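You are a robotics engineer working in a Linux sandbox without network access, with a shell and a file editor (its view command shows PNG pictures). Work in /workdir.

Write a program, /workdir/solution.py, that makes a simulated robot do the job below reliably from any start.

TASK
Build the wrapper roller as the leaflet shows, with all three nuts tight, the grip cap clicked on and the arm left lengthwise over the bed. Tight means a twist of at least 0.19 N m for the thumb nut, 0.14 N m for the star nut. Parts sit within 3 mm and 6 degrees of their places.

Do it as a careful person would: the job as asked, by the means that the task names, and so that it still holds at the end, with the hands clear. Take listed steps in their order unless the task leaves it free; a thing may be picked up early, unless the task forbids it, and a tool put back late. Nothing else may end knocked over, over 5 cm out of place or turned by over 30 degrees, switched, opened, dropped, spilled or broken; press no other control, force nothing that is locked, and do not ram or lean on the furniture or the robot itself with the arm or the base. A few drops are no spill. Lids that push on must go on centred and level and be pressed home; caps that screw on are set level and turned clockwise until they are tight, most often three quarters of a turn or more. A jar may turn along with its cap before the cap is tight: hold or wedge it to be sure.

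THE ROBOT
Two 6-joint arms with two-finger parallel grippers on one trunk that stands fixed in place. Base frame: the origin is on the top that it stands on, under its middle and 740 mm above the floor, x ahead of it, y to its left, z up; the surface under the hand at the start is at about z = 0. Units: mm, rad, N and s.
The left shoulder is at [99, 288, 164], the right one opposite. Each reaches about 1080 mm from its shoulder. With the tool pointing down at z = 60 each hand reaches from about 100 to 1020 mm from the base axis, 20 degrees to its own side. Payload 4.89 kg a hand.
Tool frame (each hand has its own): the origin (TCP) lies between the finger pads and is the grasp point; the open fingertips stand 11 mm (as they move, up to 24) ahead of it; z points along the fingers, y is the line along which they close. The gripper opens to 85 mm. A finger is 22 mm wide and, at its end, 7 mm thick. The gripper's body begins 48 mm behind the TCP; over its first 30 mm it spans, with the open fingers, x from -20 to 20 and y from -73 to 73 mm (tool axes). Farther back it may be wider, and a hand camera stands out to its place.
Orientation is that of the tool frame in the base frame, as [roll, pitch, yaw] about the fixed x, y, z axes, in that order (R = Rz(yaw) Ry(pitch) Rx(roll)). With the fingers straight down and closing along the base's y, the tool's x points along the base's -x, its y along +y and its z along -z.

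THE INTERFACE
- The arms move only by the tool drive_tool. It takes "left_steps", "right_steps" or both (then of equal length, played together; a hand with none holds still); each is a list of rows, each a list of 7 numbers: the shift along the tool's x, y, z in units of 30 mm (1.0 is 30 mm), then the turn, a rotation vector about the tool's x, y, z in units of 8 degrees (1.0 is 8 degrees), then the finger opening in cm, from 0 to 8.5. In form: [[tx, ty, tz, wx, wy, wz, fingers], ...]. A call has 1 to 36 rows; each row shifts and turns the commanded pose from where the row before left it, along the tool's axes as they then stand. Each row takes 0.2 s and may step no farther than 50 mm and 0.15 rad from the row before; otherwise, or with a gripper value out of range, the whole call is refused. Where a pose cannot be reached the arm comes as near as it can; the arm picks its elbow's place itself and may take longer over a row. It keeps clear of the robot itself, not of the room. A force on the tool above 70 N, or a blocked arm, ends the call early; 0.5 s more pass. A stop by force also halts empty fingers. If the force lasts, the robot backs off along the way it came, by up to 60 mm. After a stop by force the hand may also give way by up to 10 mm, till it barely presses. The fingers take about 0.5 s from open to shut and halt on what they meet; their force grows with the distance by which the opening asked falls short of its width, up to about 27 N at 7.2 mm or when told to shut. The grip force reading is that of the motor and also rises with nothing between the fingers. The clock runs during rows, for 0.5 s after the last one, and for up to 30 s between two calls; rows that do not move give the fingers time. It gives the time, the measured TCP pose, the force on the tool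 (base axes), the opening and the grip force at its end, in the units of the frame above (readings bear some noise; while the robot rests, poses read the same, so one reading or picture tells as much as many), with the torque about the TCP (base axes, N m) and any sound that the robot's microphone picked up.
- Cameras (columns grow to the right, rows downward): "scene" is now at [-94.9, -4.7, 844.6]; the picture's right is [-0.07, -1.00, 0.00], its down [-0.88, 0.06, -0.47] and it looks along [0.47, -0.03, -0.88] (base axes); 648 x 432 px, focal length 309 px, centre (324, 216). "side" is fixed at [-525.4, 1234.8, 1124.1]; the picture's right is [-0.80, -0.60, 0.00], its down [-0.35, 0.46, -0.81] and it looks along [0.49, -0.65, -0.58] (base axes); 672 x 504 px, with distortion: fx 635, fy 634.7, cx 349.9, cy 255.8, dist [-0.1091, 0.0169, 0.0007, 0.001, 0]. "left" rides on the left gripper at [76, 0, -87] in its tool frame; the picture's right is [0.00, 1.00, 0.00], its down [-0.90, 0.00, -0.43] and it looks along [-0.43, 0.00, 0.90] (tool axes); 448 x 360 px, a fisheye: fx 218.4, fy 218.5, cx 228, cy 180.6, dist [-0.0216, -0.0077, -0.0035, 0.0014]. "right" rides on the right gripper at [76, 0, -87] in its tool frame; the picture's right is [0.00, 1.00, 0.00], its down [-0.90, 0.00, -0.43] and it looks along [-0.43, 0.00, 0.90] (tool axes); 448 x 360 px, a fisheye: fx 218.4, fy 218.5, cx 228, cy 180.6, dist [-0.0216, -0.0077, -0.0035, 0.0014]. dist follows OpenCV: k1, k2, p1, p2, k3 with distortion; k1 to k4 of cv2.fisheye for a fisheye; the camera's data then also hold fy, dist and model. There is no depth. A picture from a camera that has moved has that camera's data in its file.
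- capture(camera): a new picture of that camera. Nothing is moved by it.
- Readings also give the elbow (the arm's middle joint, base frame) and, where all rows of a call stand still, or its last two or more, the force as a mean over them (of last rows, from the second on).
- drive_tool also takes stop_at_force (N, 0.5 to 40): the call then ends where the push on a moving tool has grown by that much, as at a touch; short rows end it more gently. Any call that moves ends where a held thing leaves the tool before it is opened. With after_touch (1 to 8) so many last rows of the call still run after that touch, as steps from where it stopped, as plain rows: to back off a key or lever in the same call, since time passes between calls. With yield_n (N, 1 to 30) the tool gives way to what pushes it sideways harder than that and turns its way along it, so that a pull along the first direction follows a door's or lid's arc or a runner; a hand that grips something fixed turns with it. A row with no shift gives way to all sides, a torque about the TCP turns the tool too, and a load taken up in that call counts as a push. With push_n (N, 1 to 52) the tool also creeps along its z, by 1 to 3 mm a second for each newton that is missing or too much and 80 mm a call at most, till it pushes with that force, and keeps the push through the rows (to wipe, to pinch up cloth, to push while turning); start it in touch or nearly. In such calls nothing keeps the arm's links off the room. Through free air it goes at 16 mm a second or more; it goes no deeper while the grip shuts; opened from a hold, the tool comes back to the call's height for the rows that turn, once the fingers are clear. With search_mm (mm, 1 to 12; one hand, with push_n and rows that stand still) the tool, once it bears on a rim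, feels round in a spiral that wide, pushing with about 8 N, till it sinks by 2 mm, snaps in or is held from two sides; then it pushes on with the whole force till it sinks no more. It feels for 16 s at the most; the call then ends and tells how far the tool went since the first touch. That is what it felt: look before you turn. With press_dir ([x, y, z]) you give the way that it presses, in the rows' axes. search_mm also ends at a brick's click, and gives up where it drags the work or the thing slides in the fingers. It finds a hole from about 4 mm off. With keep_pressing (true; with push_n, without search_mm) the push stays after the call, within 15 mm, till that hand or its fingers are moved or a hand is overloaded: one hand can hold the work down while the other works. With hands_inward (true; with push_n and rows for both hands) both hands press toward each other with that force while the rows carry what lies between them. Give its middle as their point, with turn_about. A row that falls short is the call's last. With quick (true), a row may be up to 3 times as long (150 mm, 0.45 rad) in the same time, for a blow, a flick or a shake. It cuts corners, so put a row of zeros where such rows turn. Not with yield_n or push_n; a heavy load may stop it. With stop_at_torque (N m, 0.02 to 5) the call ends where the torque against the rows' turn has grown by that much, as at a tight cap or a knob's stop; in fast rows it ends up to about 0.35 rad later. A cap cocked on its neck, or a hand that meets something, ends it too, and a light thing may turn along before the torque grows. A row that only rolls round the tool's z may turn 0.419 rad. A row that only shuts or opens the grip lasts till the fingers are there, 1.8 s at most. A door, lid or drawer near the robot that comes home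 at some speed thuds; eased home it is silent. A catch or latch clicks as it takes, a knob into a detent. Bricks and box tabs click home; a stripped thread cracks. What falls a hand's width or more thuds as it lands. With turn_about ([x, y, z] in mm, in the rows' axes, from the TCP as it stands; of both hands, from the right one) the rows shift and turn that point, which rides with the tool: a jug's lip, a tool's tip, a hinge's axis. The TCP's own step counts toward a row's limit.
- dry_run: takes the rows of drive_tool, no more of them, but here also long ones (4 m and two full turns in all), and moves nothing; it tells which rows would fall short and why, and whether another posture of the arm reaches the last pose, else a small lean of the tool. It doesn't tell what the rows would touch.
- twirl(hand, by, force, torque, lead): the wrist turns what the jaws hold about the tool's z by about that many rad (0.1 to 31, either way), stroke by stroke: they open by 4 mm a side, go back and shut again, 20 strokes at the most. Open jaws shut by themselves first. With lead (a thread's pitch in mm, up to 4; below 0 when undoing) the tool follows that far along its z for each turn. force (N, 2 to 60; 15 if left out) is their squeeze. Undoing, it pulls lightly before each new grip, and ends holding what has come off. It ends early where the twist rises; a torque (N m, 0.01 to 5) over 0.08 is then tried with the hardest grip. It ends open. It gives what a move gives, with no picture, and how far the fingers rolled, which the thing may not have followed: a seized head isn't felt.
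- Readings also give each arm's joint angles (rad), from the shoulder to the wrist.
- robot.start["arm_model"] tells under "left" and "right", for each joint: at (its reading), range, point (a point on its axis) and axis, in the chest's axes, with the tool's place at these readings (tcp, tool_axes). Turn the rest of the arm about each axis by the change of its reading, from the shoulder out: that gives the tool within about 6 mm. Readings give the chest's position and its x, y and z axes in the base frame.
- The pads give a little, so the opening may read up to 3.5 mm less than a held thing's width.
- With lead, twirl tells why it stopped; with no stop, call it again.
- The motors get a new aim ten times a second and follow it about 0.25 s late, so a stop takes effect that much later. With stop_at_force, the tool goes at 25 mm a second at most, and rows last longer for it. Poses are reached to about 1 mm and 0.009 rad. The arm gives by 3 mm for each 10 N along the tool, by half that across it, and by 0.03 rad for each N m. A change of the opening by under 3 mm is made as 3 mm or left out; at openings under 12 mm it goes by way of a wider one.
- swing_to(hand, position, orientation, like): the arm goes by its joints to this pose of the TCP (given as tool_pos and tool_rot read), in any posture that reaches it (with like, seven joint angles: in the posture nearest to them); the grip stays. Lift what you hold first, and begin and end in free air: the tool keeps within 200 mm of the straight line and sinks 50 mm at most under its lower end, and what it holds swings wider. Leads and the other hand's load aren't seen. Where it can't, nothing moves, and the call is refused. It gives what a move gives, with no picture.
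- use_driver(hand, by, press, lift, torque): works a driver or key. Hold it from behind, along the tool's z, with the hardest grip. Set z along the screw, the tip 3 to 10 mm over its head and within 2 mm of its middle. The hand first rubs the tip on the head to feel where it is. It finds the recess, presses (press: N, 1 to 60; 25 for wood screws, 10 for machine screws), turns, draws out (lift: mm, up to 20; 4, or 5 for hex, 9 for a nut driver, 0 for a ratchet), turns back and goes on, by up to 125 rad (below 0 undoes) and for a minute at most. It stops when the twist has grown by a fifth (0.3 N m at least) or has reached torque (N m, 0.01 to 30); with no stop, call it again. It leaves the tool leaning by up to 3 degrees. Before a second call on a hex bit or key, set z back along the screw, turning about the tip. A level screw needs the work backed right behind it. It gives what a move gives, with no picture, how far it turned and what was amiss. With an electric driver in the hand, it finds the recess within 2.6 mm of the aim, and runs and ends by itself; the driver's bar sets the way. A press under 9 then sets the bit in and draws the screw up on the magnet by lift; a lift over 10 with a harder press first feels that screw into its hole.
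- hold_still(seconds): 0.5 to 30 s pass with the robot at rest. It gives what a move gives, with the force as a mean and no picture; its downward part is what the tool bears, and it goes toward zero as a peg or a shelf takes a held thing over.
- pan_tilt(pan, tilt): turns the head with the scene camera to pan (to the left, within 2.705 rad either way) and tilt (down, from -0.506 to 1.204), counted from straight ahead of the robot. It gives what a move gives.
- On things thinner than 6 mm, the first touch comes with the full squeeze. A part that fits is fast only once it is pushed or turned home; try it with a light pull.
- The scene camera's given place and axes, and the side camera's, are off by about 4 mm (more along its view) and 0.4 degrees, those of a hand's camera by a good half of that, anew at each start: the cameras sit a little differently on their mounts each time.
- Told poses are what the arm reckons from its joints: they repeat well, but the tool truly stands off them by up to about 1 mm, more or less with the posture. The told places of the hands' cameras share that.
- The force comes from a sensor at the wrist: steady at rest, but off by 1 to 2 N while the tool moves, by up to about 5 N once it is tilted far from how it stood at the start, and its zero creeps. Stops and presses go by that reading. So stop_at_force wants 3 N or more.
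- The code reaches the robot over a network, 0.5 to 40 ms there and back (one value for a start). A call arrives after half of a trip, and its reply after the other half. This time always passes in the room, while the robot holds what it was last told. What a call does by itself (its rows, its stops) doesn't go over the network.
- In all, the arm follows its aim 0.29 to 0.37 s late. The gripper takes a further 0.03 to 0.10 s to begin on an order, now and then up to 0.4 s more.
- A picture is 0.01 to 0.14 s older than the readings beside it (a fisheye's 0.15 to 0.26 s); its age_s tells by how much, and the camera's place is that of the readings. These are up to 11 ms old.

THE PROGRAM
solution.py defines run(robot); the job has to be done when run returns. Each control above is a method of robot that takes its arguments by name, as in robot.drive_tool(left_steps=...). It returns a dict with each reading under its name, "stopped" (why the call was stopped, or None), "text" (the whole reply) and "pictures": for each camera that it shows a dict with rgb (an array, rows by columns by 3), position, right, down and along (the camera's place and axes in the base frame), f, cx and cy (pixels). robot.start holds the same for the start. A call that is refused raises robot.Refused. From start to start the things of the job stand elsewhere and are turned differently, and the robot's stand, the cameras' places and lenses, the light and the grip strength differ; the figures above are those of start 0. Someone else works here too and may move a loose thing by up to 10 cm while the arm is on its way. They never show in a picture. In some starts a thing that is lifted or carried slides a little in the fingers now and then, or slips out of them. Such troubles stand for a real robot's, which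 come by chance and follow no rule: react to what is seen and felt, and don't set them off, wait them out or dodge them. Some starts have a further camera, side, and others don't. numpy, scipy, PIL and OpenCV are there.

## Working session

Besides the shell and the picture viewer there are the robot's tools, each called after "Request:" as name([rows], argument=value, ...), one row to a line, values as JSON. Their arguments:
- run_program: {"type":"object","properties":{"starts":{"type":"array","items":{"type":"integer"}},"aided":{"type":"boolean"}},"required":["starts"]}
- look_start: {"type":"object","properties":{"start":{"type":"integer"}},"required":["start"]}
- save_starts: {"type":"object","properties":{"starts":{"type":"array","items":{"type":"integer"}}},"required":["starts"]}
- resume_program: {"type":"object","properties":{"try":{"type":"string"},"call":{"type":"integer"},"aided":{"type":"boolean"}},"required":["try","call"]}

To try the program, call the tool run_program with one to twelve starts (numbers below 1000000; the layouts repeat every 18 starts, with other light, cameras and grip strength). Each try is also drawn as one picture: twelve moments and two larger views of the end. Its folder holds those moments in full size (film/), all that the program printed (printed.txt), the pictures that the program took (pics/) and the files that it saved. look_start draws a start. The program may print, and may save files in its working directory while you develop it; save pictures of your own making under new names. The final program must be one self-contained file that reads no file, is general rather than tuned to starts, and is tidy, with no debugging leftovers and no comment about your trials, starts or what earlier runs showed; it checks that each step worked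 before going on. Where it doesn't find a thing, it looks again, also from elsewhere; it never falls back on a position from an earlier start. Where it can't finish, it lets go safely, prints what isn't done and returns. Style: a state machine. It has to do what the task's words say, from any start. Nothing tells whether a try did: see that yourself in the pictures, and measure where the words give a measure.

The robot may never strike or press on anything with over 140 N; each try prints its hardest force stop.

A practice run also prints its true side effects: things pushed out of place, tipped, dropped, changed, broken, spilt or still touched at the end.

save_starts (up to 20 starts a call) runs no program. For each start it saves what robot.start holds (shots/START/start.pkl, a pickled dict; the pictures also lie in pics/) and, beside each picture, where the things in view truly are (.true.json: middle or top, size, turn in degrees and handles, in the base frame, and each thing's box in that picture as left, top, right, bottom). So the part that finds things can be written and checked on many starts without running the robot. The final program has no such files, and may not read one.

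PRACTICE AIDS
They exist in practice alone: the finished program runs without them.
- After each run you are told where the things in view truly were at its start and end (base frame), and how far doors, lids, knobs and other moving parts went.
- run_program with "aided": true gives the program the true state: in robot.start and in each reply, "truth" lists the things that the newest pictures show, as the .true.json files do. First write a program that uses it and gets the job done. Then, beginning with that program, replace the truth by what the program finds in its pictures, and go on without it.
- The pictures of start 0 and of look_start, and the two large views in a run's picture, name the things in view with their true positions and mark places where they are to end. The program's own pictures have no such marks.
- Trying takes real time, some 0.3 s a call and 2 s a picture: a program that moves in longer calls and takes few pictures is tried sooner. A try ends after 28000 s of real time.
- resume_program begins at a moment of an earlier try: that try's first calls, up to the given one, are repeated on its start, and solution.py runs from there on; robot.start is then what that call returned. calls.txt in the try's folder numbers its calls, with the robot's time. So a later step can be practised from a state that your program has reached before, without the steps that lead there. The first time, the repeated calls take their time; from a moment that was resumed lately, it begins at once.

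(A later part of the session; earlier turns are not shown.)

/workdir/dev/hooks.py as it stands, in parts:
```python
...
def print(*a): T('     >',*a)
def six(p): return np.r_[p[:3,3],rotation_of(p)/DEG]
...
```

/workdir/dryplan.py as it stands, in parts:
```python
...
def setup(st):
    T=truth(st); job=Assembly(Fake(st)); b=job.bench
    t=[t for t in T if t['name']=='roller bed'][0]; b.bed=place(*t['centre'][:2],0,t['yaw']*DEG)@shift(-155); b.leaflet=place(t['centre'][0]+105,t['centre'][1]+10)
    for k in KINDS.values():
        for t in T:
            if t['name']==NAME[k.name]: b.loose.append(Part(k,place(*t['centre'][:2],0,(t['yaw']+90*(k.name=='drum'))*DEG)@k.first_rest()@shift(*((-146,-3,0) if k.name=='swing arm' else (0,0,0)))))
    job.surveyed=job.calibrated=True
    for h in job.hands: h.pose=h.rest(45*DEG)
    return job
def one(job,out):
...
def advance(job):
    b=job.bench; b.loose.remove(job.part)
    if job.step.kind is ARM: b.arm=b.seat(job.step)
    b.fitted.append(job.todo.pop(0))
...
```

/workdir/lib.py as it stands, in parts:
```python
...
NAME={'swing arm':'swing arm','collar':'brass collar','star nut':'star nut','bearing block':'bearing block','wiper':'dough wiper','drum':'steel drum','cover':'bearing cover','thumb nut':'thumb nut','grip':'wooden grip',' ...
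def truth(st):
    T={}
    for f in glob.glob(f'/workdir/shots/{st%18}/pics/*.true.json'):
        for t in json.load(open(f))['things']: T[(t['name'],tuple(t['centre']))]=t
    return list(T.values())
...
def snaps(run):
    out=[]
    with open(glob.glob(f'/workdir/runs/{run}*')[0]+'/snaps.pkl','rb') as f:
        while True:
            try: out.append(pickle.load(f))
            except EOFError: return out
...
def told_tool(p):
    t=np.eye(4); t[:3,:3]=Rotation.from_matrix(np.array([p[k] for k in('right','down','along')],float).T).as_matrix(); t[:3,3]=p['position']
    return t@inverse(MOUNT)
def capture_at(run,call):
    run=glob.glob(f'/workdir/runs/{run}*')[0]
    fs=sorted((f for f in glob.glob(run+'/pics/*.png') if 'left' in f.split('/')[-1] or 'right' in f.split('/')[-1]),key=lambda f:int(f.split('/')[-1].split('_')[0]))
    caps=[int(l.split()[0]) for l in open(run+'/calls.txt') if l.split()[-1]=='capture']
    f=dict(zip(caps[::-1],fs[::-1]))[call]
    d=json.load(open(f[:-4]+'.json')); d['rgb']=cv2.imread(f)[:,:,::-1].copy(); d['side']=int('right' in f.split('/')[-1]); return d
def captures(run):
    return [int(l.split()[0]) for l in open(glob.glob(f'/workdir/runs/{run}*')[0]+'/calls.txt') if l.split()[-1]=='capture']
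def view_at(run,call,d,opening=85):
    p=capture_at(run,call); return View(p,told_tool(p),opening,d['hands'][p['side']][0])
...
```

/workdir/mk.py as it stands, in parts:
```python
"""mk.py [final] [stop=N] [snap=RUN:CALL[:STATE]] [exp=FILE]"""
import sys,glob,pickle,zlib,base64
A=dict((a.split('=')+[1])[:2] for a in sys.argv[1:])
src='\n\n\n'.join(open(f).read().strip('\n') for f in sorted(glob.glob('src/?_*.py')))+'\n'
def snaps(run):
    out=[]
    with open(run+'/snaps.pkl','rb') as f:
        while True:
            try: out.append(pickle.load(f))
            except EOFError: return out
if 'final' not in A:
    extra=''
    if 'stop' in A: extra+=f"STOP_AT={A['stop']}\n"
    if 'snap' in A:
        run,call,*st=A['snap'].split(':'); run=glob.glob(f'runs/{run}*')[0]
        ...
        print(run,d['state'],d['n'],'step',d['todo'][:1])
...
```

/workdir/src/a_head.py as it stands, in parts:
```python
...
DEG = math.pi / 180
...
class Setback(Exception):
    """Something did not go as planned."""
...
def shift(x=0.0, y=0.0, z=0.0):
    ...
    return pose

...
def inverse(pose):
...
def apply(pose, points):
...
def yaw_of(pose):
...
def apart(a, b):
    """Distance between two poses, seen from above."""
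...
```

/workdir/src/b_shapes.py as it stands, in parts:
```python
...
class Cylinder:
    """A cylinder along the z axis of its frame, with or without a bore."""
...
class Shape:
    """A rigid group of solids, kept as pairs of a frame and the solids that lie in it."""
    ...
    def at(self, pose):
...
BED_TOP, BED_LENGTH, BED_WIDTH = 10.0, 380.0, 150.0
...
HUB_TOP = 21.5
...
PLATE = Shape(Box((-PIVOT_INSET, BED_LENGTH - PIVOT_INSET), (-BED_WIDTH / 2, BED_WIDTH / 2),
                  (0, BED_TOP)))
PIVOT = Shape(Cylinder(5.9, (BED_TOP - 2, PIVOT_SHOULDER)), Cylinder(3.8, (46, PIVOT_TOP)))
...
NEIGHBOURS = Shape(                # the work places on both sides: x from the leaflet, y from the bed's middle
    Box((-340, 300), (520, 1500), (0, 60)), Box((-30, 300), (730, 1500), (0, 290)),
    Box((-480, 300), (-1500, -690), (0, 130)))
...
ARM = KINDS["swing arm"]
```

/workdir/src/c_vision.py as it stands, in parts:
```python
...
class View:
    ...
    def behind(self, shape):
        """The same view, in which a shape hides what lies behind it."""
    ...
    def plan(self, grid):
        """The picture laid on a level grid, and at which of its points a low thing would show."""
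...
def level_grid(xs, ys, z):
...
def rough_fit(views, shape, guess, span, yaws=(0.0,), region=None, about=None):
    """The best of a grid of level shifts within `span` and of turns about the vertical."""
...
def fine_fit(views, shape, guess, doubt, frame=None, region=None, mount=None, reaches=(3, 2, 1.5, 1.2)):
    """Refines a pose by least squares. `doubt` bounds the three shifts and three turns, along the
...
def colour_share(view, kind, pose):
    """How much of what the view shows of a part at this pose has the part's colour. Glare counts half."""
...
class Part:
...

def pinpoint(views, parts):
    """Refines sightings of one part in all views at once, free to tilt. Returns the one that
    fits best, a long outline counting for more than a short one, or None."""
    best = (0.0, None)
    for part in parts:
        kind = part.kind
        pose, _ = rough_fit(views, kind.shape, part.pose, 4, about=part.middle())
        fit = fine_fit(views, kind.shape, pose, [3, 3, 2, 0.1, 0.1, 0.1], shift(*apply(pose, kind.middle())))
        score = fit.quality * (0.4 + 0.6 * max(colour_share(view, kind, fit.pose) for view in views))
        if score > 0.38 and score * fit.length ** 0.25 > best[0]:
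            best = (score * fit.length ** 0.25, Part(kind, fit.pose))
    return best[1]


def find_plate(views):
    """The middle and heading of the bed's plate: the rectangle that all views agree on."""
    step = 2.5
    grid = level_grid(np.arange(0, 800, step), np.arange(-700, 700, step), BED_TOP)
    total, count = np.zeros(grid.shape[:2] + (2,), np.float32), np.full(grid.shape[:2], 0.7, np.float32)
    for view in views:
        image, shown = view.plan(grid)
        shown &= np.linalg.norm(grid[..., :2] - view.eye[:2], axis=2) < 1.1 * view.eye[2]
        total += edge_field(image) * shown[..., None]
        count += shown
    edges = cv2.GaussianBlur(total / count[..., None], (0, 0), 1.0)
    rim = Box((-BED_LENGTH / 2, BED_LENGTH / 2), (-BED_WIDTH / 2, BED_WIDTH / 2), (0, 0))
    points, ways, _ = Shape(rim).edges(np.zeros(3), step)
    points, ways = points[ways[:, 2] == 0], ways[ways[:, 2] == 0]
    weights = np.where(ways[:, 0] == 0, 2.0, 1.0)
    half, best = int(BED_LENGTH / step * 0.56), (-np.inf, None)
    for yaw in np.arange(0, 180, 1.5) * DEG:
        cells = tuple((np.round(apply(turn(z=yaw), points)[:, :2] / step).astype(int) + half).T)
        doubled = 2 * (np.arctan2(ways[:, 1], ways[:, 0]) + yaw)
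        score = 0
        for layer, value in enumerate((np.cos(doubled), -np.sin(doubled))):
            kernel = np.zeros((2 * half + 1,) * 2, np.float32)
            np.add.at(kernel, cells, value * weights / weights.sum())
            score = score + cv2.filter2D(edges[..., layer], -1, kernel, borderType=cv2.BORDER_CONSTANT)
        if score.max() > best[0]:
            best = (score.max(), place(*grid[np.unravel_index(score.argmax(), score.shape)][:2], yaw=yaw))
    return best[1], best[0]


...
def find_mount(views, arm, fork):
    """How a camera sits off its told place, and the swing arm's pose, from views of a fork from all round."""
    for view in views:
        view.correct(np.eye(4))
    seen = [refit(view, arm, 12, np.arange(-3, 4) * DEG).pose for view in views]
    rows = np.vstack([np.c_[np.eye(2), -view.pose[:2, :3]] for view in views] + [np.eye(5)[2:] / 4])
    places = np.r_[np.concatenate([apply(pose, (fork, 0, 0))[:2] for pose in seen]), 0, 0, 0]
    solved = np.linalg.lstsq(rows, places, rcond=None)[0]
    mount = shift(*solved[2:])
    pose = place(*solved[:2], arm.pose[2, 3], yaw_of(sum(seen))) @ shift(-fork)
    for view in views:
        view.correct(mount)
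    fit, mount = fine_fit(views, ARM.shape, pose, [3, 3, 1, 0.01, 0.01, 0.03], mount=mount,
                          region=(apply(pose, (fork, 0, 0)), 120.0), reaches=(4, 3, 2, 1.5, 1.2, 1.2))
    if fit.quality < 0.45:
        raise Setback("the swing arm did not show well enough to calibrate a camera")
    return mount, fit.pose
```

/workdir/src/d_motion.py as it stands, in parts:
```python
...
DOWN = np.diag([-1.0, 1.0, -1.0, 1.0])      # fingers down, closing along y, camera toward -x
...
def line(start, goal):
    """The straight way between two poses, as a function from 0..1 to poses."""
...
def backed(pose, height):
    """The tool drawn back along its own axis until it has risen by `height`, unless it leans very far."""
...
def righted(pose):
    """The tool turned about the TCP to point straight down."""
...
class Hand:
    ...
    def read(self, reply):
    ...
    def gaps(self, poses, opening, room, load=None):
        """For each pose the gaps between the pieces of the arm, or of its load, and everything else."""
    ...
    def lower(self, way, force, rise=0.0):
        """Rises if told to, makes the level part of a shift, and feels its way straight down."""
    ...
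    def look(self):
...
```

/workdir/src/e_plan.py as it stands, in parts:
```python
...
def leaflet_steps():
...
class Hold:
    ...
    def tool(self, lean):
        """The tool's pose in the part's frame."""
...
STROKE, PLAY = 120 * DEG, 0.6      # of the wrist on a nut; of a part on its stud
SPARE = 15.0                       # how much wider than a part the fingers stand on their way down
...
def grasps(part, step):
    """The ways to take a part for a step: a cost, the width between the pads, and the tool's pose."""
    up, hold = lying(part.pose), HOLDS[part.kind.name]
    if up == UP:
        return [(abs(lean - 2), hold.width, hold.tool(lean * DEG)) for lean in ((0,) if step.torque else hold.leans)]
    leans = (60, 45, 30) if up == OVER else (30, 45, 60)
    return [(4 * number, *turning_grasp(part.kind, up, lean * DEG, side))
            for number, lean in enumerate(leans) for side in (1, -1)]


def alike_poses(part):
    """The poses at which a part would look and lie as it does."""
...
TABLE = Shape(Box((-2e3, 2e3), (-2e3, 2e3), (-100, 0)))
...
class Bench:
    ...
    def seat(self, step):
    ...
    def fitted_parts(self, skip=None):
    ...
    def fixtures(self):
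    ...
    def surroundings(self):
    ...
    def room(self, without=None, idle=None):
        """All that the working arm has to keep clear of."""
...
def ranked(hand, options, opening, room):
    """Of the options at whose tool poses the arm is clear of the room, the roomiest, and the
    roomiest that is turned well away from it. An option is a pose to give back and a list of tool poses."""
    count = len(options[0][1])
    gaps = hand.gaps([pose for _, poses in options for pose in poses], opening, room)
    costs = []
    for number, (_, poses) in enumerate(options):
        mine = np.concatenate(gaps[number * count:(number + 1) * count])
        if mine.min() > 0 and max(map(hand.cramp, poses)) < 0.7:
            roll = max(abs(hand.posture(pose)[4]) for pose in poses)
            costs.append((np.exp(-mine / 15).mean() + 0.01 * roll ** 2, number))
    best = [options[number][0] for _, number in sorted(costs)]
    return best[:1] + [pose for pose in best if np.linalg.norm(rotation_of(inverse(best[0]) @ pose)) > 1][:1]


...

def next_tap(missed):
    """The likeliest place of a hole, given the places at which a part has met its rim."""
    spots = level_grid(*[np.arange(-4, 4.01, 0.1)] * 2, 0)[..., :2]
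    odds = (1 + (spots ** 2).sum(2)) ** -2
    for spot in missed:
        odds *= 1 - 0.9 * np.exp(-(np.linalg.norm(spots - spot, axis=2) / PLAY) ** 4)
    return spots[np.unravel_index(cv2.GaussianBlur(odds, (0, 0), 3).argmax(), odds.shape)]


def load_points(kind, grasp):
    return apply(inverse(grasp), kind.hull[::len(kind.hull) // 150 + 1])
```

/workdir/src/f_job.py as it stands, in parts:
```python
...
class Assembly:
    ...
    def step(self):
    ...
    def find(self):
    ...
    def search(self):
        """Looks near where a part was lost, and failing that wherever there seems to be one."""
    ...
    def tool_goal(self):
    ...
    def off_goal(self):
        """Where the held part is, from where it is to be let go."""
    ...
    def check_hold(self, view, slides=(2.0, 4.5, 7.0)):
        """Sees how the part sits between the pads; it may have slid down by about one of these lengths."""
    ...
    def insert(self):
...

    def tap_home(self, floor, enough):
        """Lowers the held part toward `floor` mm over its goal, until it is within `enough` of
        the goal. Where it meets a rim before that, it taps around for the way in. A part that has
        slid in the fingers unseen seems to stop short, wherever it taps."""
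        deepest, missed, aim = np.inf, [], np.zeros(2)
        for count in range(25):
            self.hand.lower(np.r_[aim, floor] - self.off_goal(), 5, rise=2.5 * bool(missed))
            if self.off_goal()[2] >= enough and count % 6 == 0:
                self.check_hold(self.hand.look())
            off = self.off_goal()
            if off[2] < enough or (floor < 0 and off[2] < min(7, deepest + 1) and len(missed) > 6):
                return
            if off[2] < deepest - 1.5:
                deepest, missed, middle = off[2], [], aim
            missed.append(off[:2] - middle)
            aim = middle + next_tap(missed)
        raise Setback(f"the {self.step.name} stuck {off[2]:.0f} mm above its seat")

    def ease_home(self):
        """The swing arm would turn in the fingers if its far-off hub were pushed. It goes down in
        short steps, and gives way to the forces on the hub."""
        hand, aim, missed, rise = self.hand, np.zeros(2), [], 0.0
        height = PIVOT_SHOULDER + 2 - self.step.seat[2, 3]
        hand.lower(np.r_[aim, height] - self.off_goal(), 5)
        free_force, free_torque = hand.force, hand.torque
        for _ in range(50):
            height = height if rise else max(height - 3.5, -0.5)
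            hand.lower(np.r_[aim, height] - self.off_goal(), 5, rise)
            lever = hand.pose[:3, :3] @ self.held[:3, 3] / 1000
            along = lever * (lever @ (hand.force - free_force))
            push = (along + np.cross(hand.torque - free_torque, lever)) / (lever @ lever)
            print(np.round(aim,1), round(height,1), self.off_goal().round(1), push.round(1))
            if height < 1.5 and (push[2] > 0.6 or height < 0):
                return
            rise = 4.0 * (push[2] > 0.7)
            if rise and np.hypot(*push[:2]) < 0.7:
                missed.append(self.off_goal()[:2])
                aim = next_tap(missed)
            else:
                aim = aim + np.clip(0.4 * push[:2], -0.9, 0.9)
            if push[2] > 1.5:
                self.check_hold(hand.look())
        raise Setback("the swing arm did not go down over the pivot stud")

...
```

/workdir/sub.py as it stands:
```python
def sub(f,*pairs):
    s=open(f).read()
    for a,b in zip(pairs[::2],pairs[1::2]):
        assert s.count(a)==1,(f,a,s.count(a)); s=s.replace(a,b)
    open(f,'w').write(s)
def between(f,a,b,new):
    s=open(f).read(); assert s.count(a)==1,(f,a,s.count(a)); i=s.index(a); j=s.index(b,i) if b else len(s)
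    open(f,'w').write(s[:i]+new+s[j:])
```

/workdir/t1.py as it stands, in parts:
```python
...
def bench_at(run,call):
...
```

View /workdir/v/a.png

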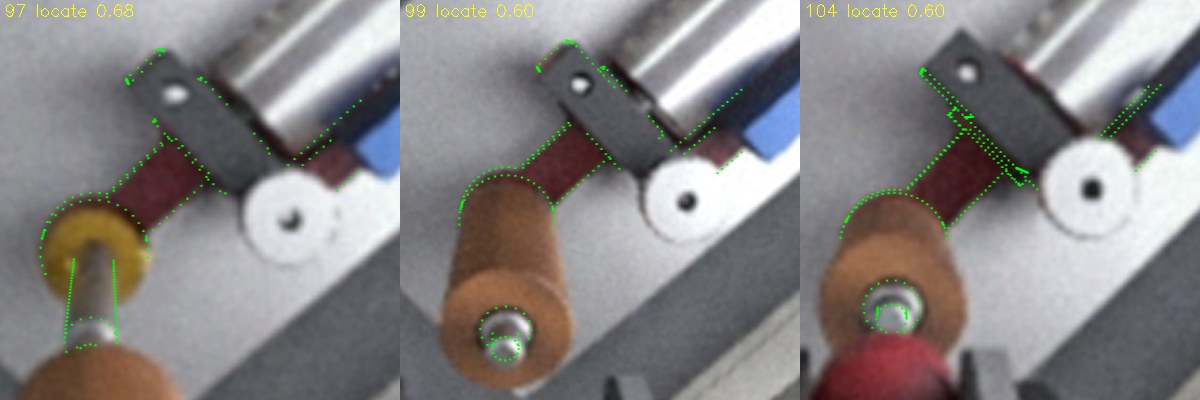

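```bash
cd /workdir && cat > loc.py <<'EOF'
# offline: error of the seat's estimate against where the part finally went in
from t1 import *
import re
def cases(run):
    S=snaps(run); L=open(glob.glob(f'runs/{run}*')[0]+'/trace.txt').read().split('\n')
    for i,d in enumerate(S[:-2]):
        if d['state']!='INSERT' or S[i+1]['state'] not in('VERIFY','FASTEN','PRESS'): continue
        j=i+1
        while j<len(S) and S[j]['state'] in('VERIFY','FASTEN','PRESS'): j+=1
        if j==len(S): continue
        ok=S[j]['state']=='FIND'
        ls=[l for l in L if l.split() and l.split()[0].isdigit() and d['n']<int(l.split()[0])<=S[i+1]['n'] and ' drive ' in l]
        end=np.array([float(x) for x in re.search(r'\[(.*?)\]',ls[-1])[1].split(',')])
        yield d,S[i+1],end,ok
def variants(b,view,step):
    out={}
    base=b.base(step); seat=b.seat(step); region=(seat[:3,3],100.)
    def go(shape,hid,reg=100.,second=None):
        v=view.behind(hid)
        span,swings=(4,np.arange(-9,10)*.8*DEG) if step.on_arm else (10,np.arange(-2,3)*DEG)
        pose,_=rough_fit([v],shape,base,span,swings,region,base[:3,3]); fr=pose@step.seat
        f=fine_fit([v],shape,pose,[3,3,.002,0,0,.02],fr,(fr[:3,3],reg)); q=f.quality
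        if second:
            fr=f.pose@step.seat; f=fine_fit([v],shape,f.pose,[second[1],second[1],.002,0,0,0],fr,(fr[:3,3],second[0]),reaches=(2,1.5,1.2))
        return (f.pose@step.seat)[:2,3],q
    bare=ARM.shape if step.on_arm else PLATE+PIVOT
    out['old']=go(bare,b.fitted_parts(skip=ARM if step.on_arm else None))
    stack=[s for s in b.fitted if s.on_arm==step.on_arm and apart(s.seat,step.seat)<1 and s.kind.fold==0]
    shape=sum((s.kind.shape.at(s.seat) for s in stack),bare)
    if not step.on_arm and b.arm is not None: shape=shape+Shape(Cylinder(14.8,(18,18+HUB_TOP),bore=6.6))
    hid=sum((s.kind.shape.at(b.seat(s)) for s in b.fitted if s not in stack and not(step.on_arm and s.kind is ARM)),Shape())
    out['stack']=go(shape,hid)
    out['st+25']=go(shape,hid,second=(25.,.3))
    out['st+40']=go(shape,hid,second=(40.,.3))
    return out
if __name__=='__main__':
    R={}
    for run in [r[5:] for r in sorted(glob.glob('runs/029*')+glob.glob('runs/032*'))]:
        for d,e,end,ok in cases(run):
            if not d['todo'] or d['aside']: continue
            _,b=bench_at(run,d['n']); steps=leaflet_steps(); b.fitted=[steps[i] for i in d['fitted']]; step=steps[d['todo'][0]]
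            if step.kind is ARM: continue
            view=view_at(run,d['n']+1,d,d['job']['width']); part=view.tool@e['held']
            true=end[:2]+(part-view.tool)[:2,3]
            out=variants(b,view.behind(step.kind.shape.at(part)),step)
            R.setdefault(d['todo'][0],[]).append((run,ok,{k:(np.linalg.norm(v[0]-true),v[1]) for k,v in out.items()}))
    for k in sorted(R):
        print(k,steps[k].name[:14].ljust(14),*[f"| {v} "+' '.join(f"{r[2][v][0]:.1f}"+'!'*(not r[1]) for r in R[k]) for v in R[k][0][2]],'q',min(r[2]['stack'][1] for r in R[k]).__round__(2))
EOF
python3 loc.py 2>&1 | tail -20
```

```text
Traceback (most recent call last):
  File "/workdir/loc.py", line 43, in <module>
    view=view_at(run,d['n']+1,d,d['job']['width']); part=view.tool@e['held']
                                ~~~~~~~~^^^^^^^^^
KeyError: 'width'
```

```bash
cd /workdir && sed -i "s/d\['job'\]\['width'\]/HOLDS[step.kind.name].width/; s/d\['aside'\]/d.get('aside')/" loc.py && python3 loc.py 2>&1 | tail -20
```

```text
0 lower pivot co | old 0.4 0.6 1.1 1.3 0.8 0.9 0.2 0.8 1.0 0.9 | stack 0.4 0.6 1.1 1.3 0.8 0.9 0.2 0.8 1.0 0.9 | st+25 0.4 0.4 1.2 1.2 0.7 1.1 0.1 1.1 1.0 0.8 | st+40 0.4 0.3 1.2 1.2 0.8 1.0 0.1 1.1 1.0 0.9 q 0.64
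2 upper pivot co | old 1.4 0.9 1.2 1.3 0.4 1.0 0.9 2.1 1.7 | stack 0.6 0.8 1.2 1.3 0.6 1.8 1.0 2.0 1.7 | st+25 0.4 0.7 1.2 1.3 1.0 1.9 1.3 1.6 2.0 | st+40 0.4 0.7 1.3 1.2 0.9 1.9 1.1 1.7 1.8 q 0.55
3 star nut       | old 0.7 1.2 1.7 0.5 1.2 0.7 2.5 0.5 | stack 0.7 1.8 1.4 0.7 1.1 0.7 2.2 0.9 | st+25 1.2 1.7 1.1 1.1 1.1 0.8 2.2 1.2 | st+40 1.2 1.7 1.1 1.1 1.0 0.8 2.2 1.2 q 0.56
4 inner bearing  | old 1.4 0.9 0.8 1.1 1.7 1.8 0.4 2.1 | stack 1.4 0.9 0.8 1.1 1.7 1.8 0.4 2.1 | st+25 1.4 0.9 0.7 1.3 1.7 1.7 0.4 2.1 | st+40 1.4 0.9 0.8 1.1 1.7 1.7 0.4 2.0 q 0.59
5 outer bearing  | old 1.0 0.9 0.2 1.2 0.7 0.9 1.4 1.7 | stack 1.0 0.9 0.2 1.2 0.7 0.9 1.4 1.7 | st+25 0.9 0.9 0.2 1.1 0.8 0.8 1.4 1.8 | st+40 0.9 0.8 0.2 1.1 0.7 0.8 1.4 1.7 q 0.64
6 wiper          | old 1.4 0.9 1.7 0.9 2.0 1.1 1.1 | stack 1.4 0.9 1.7 0.9 2.0 1.1 1.1 | st+25 1.4 0.9 1.7 0.9 2.0 1.1 1.1 | st+40 1.4 0.9 1.7 0.9 2.0 1.1 1.1 q 0.69
7 drum           | old 1.6 0.9 2.5 0.8 1.2 0.6 2.6 | stack 1.6 0.9 2.5 0.8 1.2 0.6 2.6 | st+25 1.6 0.9 2.5 0.8 1.2 0.6 2.6 | st+40 1.6 0.9 2.5 0.8 1.2 0.6 2.6 q 0.55
8 inner cover    | old 0.7 0.4 1.4 1.6 0.8 1.0 | stack 0.7 0.4 1.4 1.6 0.8 1.0 | st+25 0.9 0.3 1.3 1.5 0.7 1.0 | st+40 0.7 0.4 1.3 1.6 0.8 1.0 q 0.55
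9 outer cover    | old 1.2 1.0 1.4 1.5 0.8 1.6 | stack 1.2 1.0 1.4 1.5 0.8 1.6 | st+25 1.1 1.0 1.3 1.5 0.8 1.6 | st+40 1.3 0.9 1.4 1.5 0.8 1.6 q 0.65
10 inner thumb nu | old 1.1 0.8 1.4 1.8 1.9 2.0 | stack 1.1 0.8 1.4 1.8 1.9 2.0 | st+25 1.0 0.8 1.3 1.8 1.9 2.0 | st+40 1.1 0.8 1.5 1.9 1.9 2.0 q 0.58
11 outer thumb nu | old 1.3 0.8 1.2 1.4 1.2 1.1 | stack 1.3 0.8 1.2 1.4 1.2 1.1 | st+25 1.4 0.9 1.2 1.4 1.2 1.3 | st+40 1.3 0.9 1.2 1.4 1.1 1.3 q 0.6
12 handle collar  | old 0.8 1.4 0.8 1.4 2.6 | stack 0.8 1.4 0.8 1.4 2.6 | st+25 0.8 1.4 0.8 1.4 2.6 | st+40 0.8 1.4 0.8 1.4 2.6 q 0.6
13 grip           | old 1.3 1.1 1.2 0.6 1.3 | stack 1.4 1.0 2.0 0.7 1.2 | st+25 1.4 1.0 2.1 0.7 1.1 | st+40 1.5 1.0 2.1 0.7 1.1 q 0.62
14 grip cap       | old 1.0 0.3 0.9 0.8 1.7! | stack 1.3 0.5 1.1 1.1 1.6! | st+25 1.3 0.5 1.2 1.1 1.6! | st+40 1.3 0.5 1.2 1.1 1.6! q 0.61
```

```bash
cd /workdir && cat > loc2.py <<'EOF'
from loc import *
for run in [r[5:] for r in sorted(glob.glob('runs/029*')+glob.glob('runs/032*'))]:
    row=[]
    for d,e,end,ok in cases(run):
        if not d['todo'] or d.get('aside'): continue
        steps=leaflet_steps(); step=steps[d['todo'][0]]
        if step.kind is ARM: continue
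        p=capture_at(run,d['n']+1); tool=told_tool(p); part=tool@e['held']
        true=end[:2]+(part-tool)[:2,3]; seat=((e['arm'] if step.on_arm else e['bed'])@step.seat)[:2,3]
        err=(true-seat)@righted(tool)[:2,:2]
        row.append(f"{d['todo'][0]}{'lr'[p['side']]}:{err[0]:+.1f},{err[1]:+.1f}")
    if row: print(run,*row)
EOF
python3 loc2.py
```

```text
029_start19 0l:+0.1,+0.1 2l:-0.5,-0.6 3r:-0.2,+0.8 4r:-0.3,-0.5 5r:-0.2,+0.1 6r:+0.1,+0.5 7r:-0.2,-0.3 8l:-0.1,-0.2 9r:-0.0,-0.6 10r:+0.0,-0.2 11r:-0.5,-0.5 12r:+1.2,+0.1 13l:+0.0,-0.8 14r:+0.2,-0.2
029_start20 0l:-0.1,-0.5 2r:+0.2,-0.3 3r:+0.1,+0.5 4l:+0.1,+0.1 5l:+0.4,-0.1
029_start21 0l:-0.7,-0.0 2l:+0.5,+0.4 3r:-0.3,+0.5 4l:-0.2,-0.4 5l:+0.7,-0.1 6r:-0.3,-0.4 7r:-0.1,-0.2 8l:-0.1,-0.1 9r:-0.3,-0.4 10r:+0.2,-0.0 11r:+0.1,-0.8 12l:+1.2,-0.2 13l:-0.8,-0.2 14r:-0.0,-0.5
029_start23 0l:-0.4,-0.1 2l:+0.3,-0.3 3r:-0.0,+0.7 4l:+0.7,+0.2 5r:-0.3,-0.3 6r:-0.3,-0.9 7r:-0.3,+0.3 8l:-0.6,+0.3 9r:-0.8,-0.1 10r:-0.5,-0.5 11r:-0.1,-0.2
029_start24 0l:-0.4,+0.3 2l:-0.5,-0.9 3r:-0.1,+0.3 4l:+0.7,+0.5 5r:-0.8,+0.2 6r:+0.2,-0.5 7r:+0.6,-0.6
032_start29 0r:-0.2,+0.3 2r:+0.2,+0.0 3r:+0.2,+0.7 4r:-0.4,-0.2 5r:-0.0,+0.0 6r:-0.4,-0.7 7r:-0.2,-0.2 8r:+0.2,-0.3 9r:-0.6,-0.2 10r:+0.1,-0.3 11r:-0.0,-0.2 12r:+1.3,+0.4 13r:+0.3,+0.1 14r:+0.5,-0.0
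032_start32 0r:+0.7,-0.1 2l:-0.3,-0.1
032_start38 0l:-0.3,+0.4 2r:+0.8,+0.5 3r:+0.3,+1.2 4l:-0.0,-0.4 5l:+0.1,+0.3 6l:+0.1,+0.5 7r:+0.2,-0.1 8l:+0.1,+0.1 9l:-0.3,-0.3 10r:+0.3,+0.5 11r:+0.2,+0.2 12l:+0.9,+0.3 13l:-0.7,+0.3 14l:-0.2,+0.0
032_start40 0l:-0.5,+0.2 2l:-0.9,-0.7 3r:-0.4,+0.1 4l:+0.3,-0.1 5l:+0.3,-0.2 6l:-0.4,+0.1 7r:+0.2,-0.9 8l:-0.5,+0.5 9l:-0.5,+0.1 10r:+0.4,+0.1 11r:-0.1,-0.6 12l:-2.9,-0.4 13l:-0.5,+0.3 14l:-0.8,-0.2
032_start42 0l:+0.0,+0.5
```

```bash
cd /workdir && grep "===== 14" -A200 runs/032_start40/trace.txt | sed -n '/INSERT/,/RECOVER/p;/^578.*PRESS/,/VERIFY/p' | grep " drive \|PRESS" | cut -c1-210 | head -24; for r in 029_start19 029_start21 032_start29 032_start38; do echo $r; grep "===== 14" -A200 runs/$r/trace.txt | grep PLAN | cut -c1-130; sed -n '/ PRESS/,/VERIFY/p' runs/$r/trace.txt | grep "TOUCH\|heard\|LIMIT" | cut -c1-200; done
```

```text
549  1100    l drive 6  [371.0, -60.2, 159.7] F [0.62, 0.33, 0.54] M [-0.05, 0.03, -0.01] w 23.5  
550  1103    l drive 11 {'force': 5} [371.4, -61.0, 148.6] F [0.93, 0.16, 0.54] M [-0.05, 0.09, 0.01] w 23.5  
550  1103 PRESS
551  1104    l drive 3  [371.4, -61.0, 148.5] F [0.68, 0.28, 0.62] M [-0.02, 0.03, 0.0] w 31.6  
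552  1106    l drive 5  [371.3, -61.1, 164.7] F [0.55, 0.3, 0.43] M [-0.12, 0.03, -0.01] w 31.6  
553  1107    l drive 3  [371.3, -61.1, 164.7] F [0.5, 0.32, 0.39] M [-0.1, 0.03, -0.02] w 0.0  
554  1111    l drive 20 {'force': 25} [372.5, -62.0, 157.7] F [1.3, -0.4, 4.6] M [-0.09, 0.02, 0.01] w 0.0 row 15: TOUCH 
555  1114    l drive 20 {'force': 40} [374.5, -63.6, 156.9] F [0.4, 0.2, 6.3] M [-0.1, -0.01, -0.01] w 0.0 row 15: TOUCH 
556  1118    l drive 17  [374.7, -64.0, 156.5] F [0.89, -0.27, 10.09] M [-0.04, -0.02, -0.02] w 0.0  
556  1118      > PRESS: the grip cap did not click
578  1155 PRESS
579  1157    r drive 3  [368.9, -58.9, 145.9] F [0.33, -0.38, 0.24] M [0.08, -0.01, 0.02] w 31.6  
580  1158    r drive 5  [368.8, -59.0, 161.9] F [0.29, -0.44, -0.74] M [0.08, 0.03, 0.0] w 31.6  
581  1160    r drive 3  [368.8, -59.0, 161.9] F [0.39, -0.45, -0.84] M [0.08, 0.03, -0.01] w 0.0  
582  1163    r drive 20 {'force': 25} [369.5, -58.4, 155.2] F [0.2, -0.2, 0.0] M [0.05, 0.01, 0.01] w 0.0 row 12: TOUCH {'heard': 'snap'}
029_start19
511  1175 PLAN right part [142.82 196.51   0.  ] grasp [ 0.   0.  27.4  0.   0.   0. ] pick [ 69.92 607.55  -0.     0.     5.09] g
532  1223    r drive 20 {'force': 25} [388.7, -255.7, 155.2] F [-1.1, 0.3, 1.3] M [-0.03, -0.02, 0.01] w 0.0 row 14: TOUCH {'heard': 'snap'}
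029_start21
435  1033 PLAN right part [243.5  398.32   0.  ] grasp [ 0.   0.  27.4  0.   0.   0. ] pick [ 68.18 827.85   0.     0.     6.83] g
459  1090    r drive 20 {'force': 25} [400.3, -199.4, 155.2] F [-0.8, 0.2, 0.8] M [-0.04, -0.01, 0.0] w 0.0 row 12: TOUCH {'heard': 'snap'}
032_start29
629  1259 PLAN right part [120.17 136.28   0.  ] grasp [ 0.   0.  27.4  0.   0.   0. ] pick [ 69.96 543.25  -0.     0.     5.04] g
647  1297    r drive 20 {'force': 25} [434.7, -388.3, 155.0] F [0.5, 1.1, 0.4] M [-0.18, 0.07, 0.0] w 0.0 row 14: TOUCH {'heard': 'snap'}
032_start38
611  1197 PLAN left part [196.38 408.93   0.  ] grasp [ -4.26   0.    29.81   0.   -25.     0.  ] pick [ 18.67 195.96  17.12  18.5
629  1236    l drive 20 {'force': 25} [423.7, 162.5, 157.7] F [-0.5, -1.2, 2.2] M [0.21, -0.12, 0.09] w 0.0 row 15: TOUCH {'heard': 'snap'}
```

```bash
cd /workdir && cat > /tmp/e.py <<'EOF'
exec(open('sub.py').read())
between('src/f_job.py','    def tap_home(','    def ease_home(','''    def tap_home(self, floor, enough):
        """Lowers the held part toward `floor` mm over its goal, until it is within `enough` of
        the goal. Where it meets a rim before that, it taps around for the way in. A part that has
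        slid in the fingers unseen seems to stop short, wherever it taps."""
        hand, deepest, taps, aim = self.hand, np.inf, [], np.zeros(2)
        told = hand.pose[:2, 3]                # where the tool stands while nothing pushes it aside
        for count in range(30):
            before, told = told, self.tool_goal()[:2, 3] + aim
            hand.lower(np.r_[told - before, floor - self.off_goal()[2]], 5, rise=2.5 * bool(taps))
            pushed = hand.pose[:2, 3] - told
            if self.off_goal()[2] >= enough and count % 6 == 0:
                self.check_hold(hand.look())
            height = self.off_goal()[2]
            print('tap', aim.round(1), pushed.round(1), round(height, 1))
            if height < enough or (floor < 0 and height < min(7, deepest + 1) and len(taps) > 6):
                return
            if height < deepest - 2:
                deepest, taps, middle = height, [], aim
            taps.append((told - self.tool_goal()[:2, 3] - middle, pushed))
            aim = middle + next_tap(taps)
        raise Setback(f"the {self.step.name} stuck {height:.0f} mm above its seat")

''')
sub('src/f_job.py','missed.append(self.off_goal()[:2])','missed.append((self.off_goal()[:2], np.zeros(2)))')
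between('src/e_plan.py','def next_tap(','def load_points','''def next_tap(taps):
    """The likeliest place of a hole, given where a part was aimed when it met the rim, and how far
    it was pushed aside each time: a chamfer pushes it toward the hole."""
    spots = level_grid(*[np.arange(-4, 4.01, 0.1)] * 2, 0)[..., :2]
    odds = (1 + (spots ** 2).sum(2)) ** -2
    for aim, pushed in taps:
        odds *= 1 - 0.9 * np.exp(-(np.linalg.norm(spots - aim, axis=2) / PLAY) ** 4)
        if np.hypot(*pushed) > 0.45:
            odds *= 1 + 8 * np.exp(-(np.linalg.norm(spots - aim - 1.5 * pushed, axis=2) / PLAY) ** 2)
    return spots[np.unravel_index(cv2.GaussianBlur(odds, (0, 0), 3).argmax(), odds.shape)]


''')
sub('src/e_plan.py','''        return [(abs(lean - 2), hold.width, hold.tool(lean * DEG)) for lean in ((0,) if step.torque else hold.leans)]
''','''        leans = (0,) if step.torque or step.push else hold.leans
        return [(abs(lean - 2), hold.width, hold.tool(lean * DEG)) for lean in leans]
''','max(map(hand.cramp, poses)) < 0.7:','max(map(hand.cramp, poses)) < 0.7:')
between('src/c_vision.py','def pinpoint(','def find_plate(','''def pinpoint(views, parts):
    """Refines sightings of one part in all views at once, free to tilt. Returns the one that
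    fits best, a long outline counting for more than a short one, or None."""
    best = (0.0, None)
    for part in parts:
        kind = part.kind
        flat, _ = rough_fit(views, kind.shape, part.pose, 4, about=part.middle())
        fit = fine_fit(views, kind.shape, flat, [3, 3, 2, 0.1, 0.1, 0.1], shift(*apply(flat, kind.middle())))
        score = fit.quality * (0.4 + 0.6 * max(colour_share(view, kind, fit.pose) for view in views))
        heights = apply(flat, kind.hull)[:, 2]
        rests_flat = heights.min() < BED_TOP + 2.5 and abs(apply(fit.pose, kind.hull)[:, 2] - heights).max() < 3.5
        if score > 0.38 and score * fit.length ** 0.25 > best[0]:
            best = (score * fit.length ** 0.25, Part(kind, flat if rests_flat else fit.pose))
    return best[1]


''')
sub('src/c_vision.py','''    if fit.quality < 0.45:
        raise Setback("the swing arm did not show''','''    each = [fine_fit([view], ARM.shape, fit.pose, [1, 1, 0.02, 0, 0, 0.01]).quality for view in views]
    if fit.quality < 0.45 or min(each) < 0.35:
        raise Setback("the swing arm did not show''')
EOF
python3 /tmp/e.py && (for s in "0 1 2 3 4 5" "6 7 8 9 10 11" "12 13 14 15 16 17"; do python3 dryplan.py $s & done; wait) | sort -n; nproc
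```

```text
0 o6 o6 l l l l* l32 l32 r15 rg8 l l15 r r l25 l r* 10
1 i6 i6 l r l r l32 r32 r rg8 l35 r* l r15> r r25 l r* 12
2 o6 o6 r* r l15 r l32 l32 l* rg18 l l r r l25 l r* 12
3 i6 i6 l15 l l r l32 l32 r rg8 l r* r r l25 l r* 10
4 o6 o4 l l l r l32 l32 l* rg8 l X(cover:no hand can ) l r l25 l r* 11
5 i6 i6 l l l15 r l32 r32* l* rg8 l l r r l25 l l 9
6 i6 o6 l15 l l r l32 l32 r rg8 l l r r l25 l r* 10
7 i6 i5 l l l r l32 l32 l* rg8 l l r r l25 l r* 11
8 i6 i5 l l l r l32 l32 r rg8 l l r r r25* l l 10
9 i6 i6 l15 l l l* l32 l32 r15 rg8 l15 r* r r r25 l l 11
10 o6 o6 l l r* r l32 l32 l* rg8 r* l r r l25 l l 10
11 i6 i6 r15 l*> r r r r32 r32 r rg18 r r r r15> r r25 r r* 12
12 i6 i5 r15 l l15 r l32 l32 l* rg8 l l r r l25 r* l 11
13 i6 i6 l l l r l32 l32 r15 rg8 l X(cover:no hand can ) r r l25 l r 12
14 i6 i3o6 l l* l15 r25> r l32 l32 r15 rg18 r* l l* l15*> l l25 l l15> l 20
15 i6 i6 r l*> r r r r32 r32 r rg24 r r r r r25 r r* 11
16 i6 i6 l l l r15> r l32 l32 l* rg8 l r* r r r25 l r 9
17 o6 o6 l l r* r l32 l32 l* rg8 l25 l l r l25 l l 6
2
```

```bash
cd /workdir && cat > /tmp/t.py <<'EOF'
import sys; sys.path.insert(0,'/workdir')
from dryplan import *
for st in (4,13):
    job=setup(st); b=job.bench
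    print(st,'bed centre',apply(b.bed,(155,0,0)),yaw_of(b.bed)/DEG,[(p.kind.name[:5],*p.middle()[:2].round().astype(int).tolist(),round(yaw_of(p.pose)/DEG)) for p in b.loose])
    out=[]
    while len(job.todo)>6:
        if one(job,out) is not None: advance(job)
    job.find(); part=job.part; print(part.middle(),yaw_of(part.pose)/DEG)
    for hand in job.hands:
        for _,w,g in grasps(part,job.step):
            for pose in alike_poses(part):
                poses=[backed(pose@g,k) for k in (2.5,30,60)]
                gs=[round(min(x.min() for x in hand.gaps(poses,w+SPARE,r))) for r in (TABLE,b.fixtures(),b.surroundings(),b.room(part))]
                if gs[0]>-500: print(hand.side,round(six(g@DOWN)[4]),gs,round(max(map(hand.cramp,poses)),2),end=' | ')
    print()
EOF
python3 /tmp/t.py
```

```text
4 bed centre [365.  76.   0.] -92.0 [('swing', 169, 100, -96), ('colla', 333, 571, -61), ('colla', 342, 482, 109), ('colla', 199, 303, 168), ('star ', 313, -394, -111), ('beari', 422, 313, -28), ('beari', 404, 488, 24), ('wiper', 117, -234, 104), ('drum', 461, -244, 101), ('cover', 569, 450, 154), ('cover', 274, 552, 160), ('thumb', 306, -152, -121), ('thumb', 366, -219, 83), ('grip', 318, 318, 115), ('cap', 269, 388, 5)]
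[274. 552.   5.] 160.0
left 0 [9, 83, -17, -17] 0.7 | left 0 [9, 83, -17, -17] 0.7 | left 15 [9, 130, -14, -14] 0.19 | left -15 [9, 130, -14, -14] 0.19 | left 25 [8, 142, -13, -13] 0.0 | left -25 [8, 144, -13, -13] 0.0 | left 35 [8, 146, -14, -14] 0.0 | left -35 [8, 146, -14, -14] 0.0 | 
13 bed centre [406. -55.   0.] -94.0 [('swing', 250, -95, -93), ('colla', 339, 301, 32), ('colla', 271, 214, -170), ('colla', 335, 240, -29), ('star ', 381, -415, -75), ('beari', 399, 376, -84), ('beari', 626, 230, 20), ('wiper', 248, -381, 35), ('drum', 452, -380, 92), ('cover', 479, 214, 12), ('cover', 508, 429, 141), ('thumb', 342, -306, 107), ('thumb', 358, -354, -100), ('grip', 406, 243, -5), ('cap', 370, 181, -65)]
[508. 429.   5.] 141.0
left 0 [9, 183, -18, -18] 0.0 | left 0 [9, 210, -18, -18] 0.0 | left 15 [9, 204, -20, -20] 0.0 | left 15 [9, 176, -13, -13] 0.0 | left -15 [9, 158, -13, -13] 0.0 | left -15 [9, 220, -20, -20] 0.0 | left 25 [8, 221, -22, -22] 0.0 | left 25 [8, 129, -10, -10] 0.0 | left -25 [8, 129, -10, -10] 0.0 | left -25 [8, 221, -22, -22] 0.0 | left 35 [8, 196, -25, -25] 0.0 | left 35 [8, 87, -8, -8] 0.0 | left -35 [8, 87, -8, -8] 0.06 | left -35 [8, 196, -33, -33] 0.0 | 
```

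```bash
cd /workdir && cat neigh.py
```

```text
from lib import *
ims=[]
for run in ('029_start19','029_start20','029_start21','029_start22','029_start23','029_start24'):
    d=[d for d in snaps(run) if d['leaflet'] is not None][-1]
    L=d['leaflet']; st=int(run[-2:])
    P=np.array([apply(inverse(L),t['centre']) for t in truth(st)])
    print(run,six(L),'bed',six(inverse(L)@d['bed']@shift(155)),'parts',P.min(0),P.max(0))
    caps=captures(run)[:12]
    grid=apply(L,level_grid(np.arange(250,-650,-2),np.arange(1000,-1000,-2),0))
    tot=np.zeros(grid.shape); best=np.full(grid.shape[:2],1e9)
    for c in caps:
        v=view_at(run,c,d); im,shown=v.plan(grid); dist=np.linalg.norm(grid[...,:2]-v.eye[:2],axis=2)+1e6*~shown
        m=dist<best; tot[m]=im[m]; best[m]=dist[m]
    im=np.ascontiguousarray(tot[:,:,::-1].clip(0,255).astype(np.uint8))
    for y in range(-900,1000,100): cv2.line(im,((1000-y)//2,0),((1000-y)//2,8),(0,255,255)); cv2.putText(im,str(y),((1000-y)//2-12,20),0,.35,(0,255,255))
    for x in range(-600,250,100): cv2.putText(im,str(x),(0,(250-x)//2+4),0,.35,(0,255,255))
    ims.append(im)
cv2.imwrite('v/a.png',np.vstack([ims[0],ims[2],ims[3]]))
```

```bash
cd /workdir && cat > neigh2.py <<'EOF'
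from lib import *
ims=[]
for run in ('032_start40','029_start22','032_start32','032_start42'):
    d=[d for d in snaps(run) if d['leaflet'] is not None][-1]
    L=d['leaflet']; L=L@shift(y=apply(inverse(L)@d['bed'],(155,0,0))[1])
    grid=apply(L,level_grid(np.arange(200,-560,-1.5),np.arange(1000,350,-1.5),0))
    tot=np.zeros(grid.shape); best=np.full(grid.shape[:2],1e9)
    for c in captures(run)[:12]:
        v=view_at(run,c,d); im,shown=v.plan(grid); dist=np.linalg.norm(grid[...,:2]-v.eye[:2],axis=2)+1e6*~shown
        m=dist<best; tot[m]=im[m]; best[m]=dist[m]
    im=np.ascontiguousarray(tot[:,:,::-1].clip(0,255).astype(np.uint8))
    for y in range(400,1000,100): x=int((1000-y)/1.5); cv2.line(im,(x,0),(x,8),(0,255,255)); cv2.putText(im,str(y),(x-12,20),0,.4,(0,255,255))
    x=int(480/1.5); cv2.line(im,(x,30),(x,500),(0,0,255))
    for x in range(-500,200,100): cv2.putText(im,str(x),(0,int((200-x)/1.5)+4),0,.4,(0,255,255))
    ims.append(im)
cv2.imwrite('v/a.png',np.hstack(ims))
for st in range(18):
    T=truth(st); c=[t for t in T if t['name']=='roller bed'][0]['centre']
    ys=[t['centre'][1]-c[1] for t in T if t['name'] in NAME.values()]; print(st,round(min(ys)),round(max(ys)),end=' | ')
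print({t['name'] for st in range(18) for t in truth(st)})
EOF
python3 neigh2.py
```

```text
0 -484 437 | 1 -481 470 | 2 -446 462 | 3 -403 462 | 4 -470 495 | 5 -406 448 | 6 -428 414 | 7 -471 478 | 8 -432 468 | 9 -431 457 | 10 -430 452 | 11 -398 456 | 12 -385 482 | 13 -360 484 | 14 -455 473 | 15 -421 438 | 16 -363 469 | 17 -488 476 | {'star nut', 'dough wiper', 'thumb nut', 'roller bed', 'bearing block', 'grip cap', 'swing arm', 'brass collar', 'bearing cover', 'wooden grip', 'steel drum'}
```

View /workdir/v/a.png

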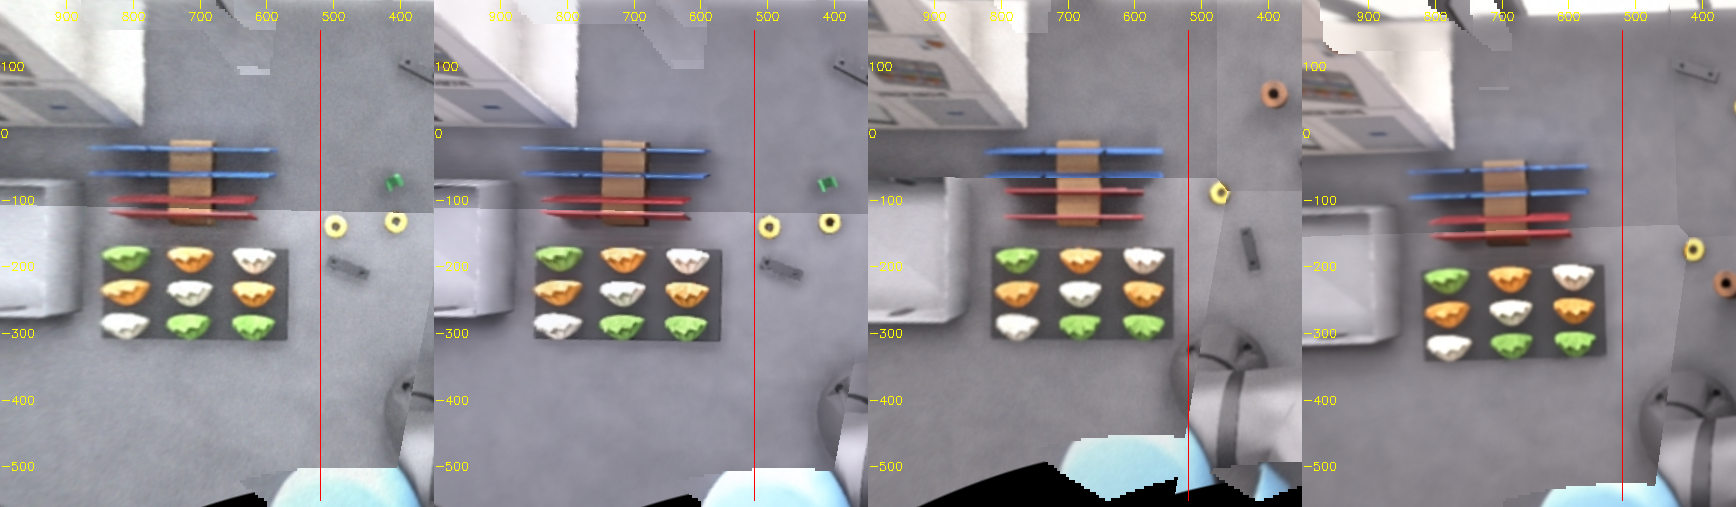

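```bash
cd /workdir && sed -i 's/Box((-340, 300), (520, 1500), (0, 60))/Box((-340, 300), (555, 1500), (0, 60))/' src/b_shapes.py && (python3 dryplan.py 4 13 & python3 dryplan.py 14 7; wait) && python3 mk.py snap=032_start38:226:INSERT stop=4
```

```text
4 o6 o4 l l l r l32 l32 l* rg8 l l l r l25 l r* 8
14 i6 i3o6 l l* l15 r25> r l32 l32 r15 rg18 r* l l* l15*> l l25 l l15> l 13
13 i6 i6 l l l r l32 l32 r15 rg8 l l r r l25 l r 8
7 i6 i5 l l l r l32 l32 l* rg8 l l r r l25 l r* 7
runs/032_start38 INSERT 226 step [2]
```

Request:
resume_program(try="032_start38", call=226)

```text
start 38: the program ran to its end; ended at 520 s after 64 calls; force stops 0; side effects: none; picture: runs/033_start38/film.png
truly, at the start (base frame, mm): roller bed middle [419.0, 27.0, 30.0], turned 87.0 degrees; swing arm middle [257.0, 104.0, 61.0], turned -94.0 degrees; brass collar middle [135.0, 288.0, 4.0], turned -68.0 degrees; brass collar middle [644.0, 293.0, 4.0], turned -80.0 degrees; brass collar middle [386.0, 288.0, 4.0], turned -95.0 degrees; bearing block middle [467.0, 282.0, 13.0], turned 82.0 degrees; bearing cover middle [512.0, 361.0, 5.0], turned -171.0 degrees; bearing block middle [252.0, 335.0, 13.0], turned 168.0 degrees; bearing cover middle [445.0, 489.0, 5.0], turned 84.0 degrees; dough wiper middle [225.0, -419.0, 13.0], turned 148.0 degrees; steel drum middle [546.0, -289.0, 27.0], turned -32.0 degrees; wooden grip middle [399.0, 364.0, 38.0], turned 95.0 degrees; thumb nut middle [426.0, -280.0, 8.0], turned -4.0 degrees; thumb nut middle [345.0, -306.0, 8.0], turned -73.0 degrees; star nut middle [375.0, -416.0, 9.0], turned 167.0 degrees; grip cap middle [195.0, 407.0, 8.0], turned 144.0 degrees
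truly, at the end (base frame, mm): roller bed middle [419.0, 27.0, 30.0], turned 87.0 degrees; swing arm middle [416.0, 18.0, 68.0], turned 87.0 degrees; brass collar middle [411.0, -127.0, 44.0], turned -101.0 degrees; brass collar middle [644.0, 293.0, 4.0], turned -80.0 degrees; brass collar middle [410.0, -127.0, 14.0], turned -161.0 degrees; bearing block middle [467.0, 282.0, 13.0], turned 82.0 degrees; bearing cover middle [512.0, 361.0, 5.0], turned -171.0 degrees; bearing block middle [252.0, 335.0, 13.0], turned 168.0 degrees; bearing cover middle [445.0, 489.0, 5.0], turned 84.0 degrees; dough wiper middle [225.0, -419.0, 13.0], turned 148.0 degrees; steel drum middle [546.0, -289.0, 27.0], turned -32.0 degrees; wooden grip middle [399.0, 364.0, 38.0], turned 95.0 degrees; thumb nut middle [426.0, -280.0, 8.0], turned -4.0 degrees; thumb nut middle [345.0, -306.0, 8.0], turned -73.0 degrees; star nut middle [410.0, -128.0, 57.0], turned -63.0 degrees; grip cap middle [195.0, 407.0, 8.0], turned 144.0 degrees
calls 290 time 520.1 todo 11
```

```bash
cd /workdir && grep "tap \|=====\|!!" runs/033_start38/trace.txt | cut -c1-150
```

```text
230   360      > tap [0. 0.] [-0.6 -0.2] 9.0
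231   363      > tap [-0.8 -0.4] [-0.2 -0.2] 1.0
235   367 ===== 3 star nut
252   396      > tap [0. 0.] [-0.4 -0.1] 11.4
253   398      > tap [ 0.  -0.6] [-1.  0.] 7.9
```

```bash
cd /workdir && python3 mk.py
```

```text
(no output)
```

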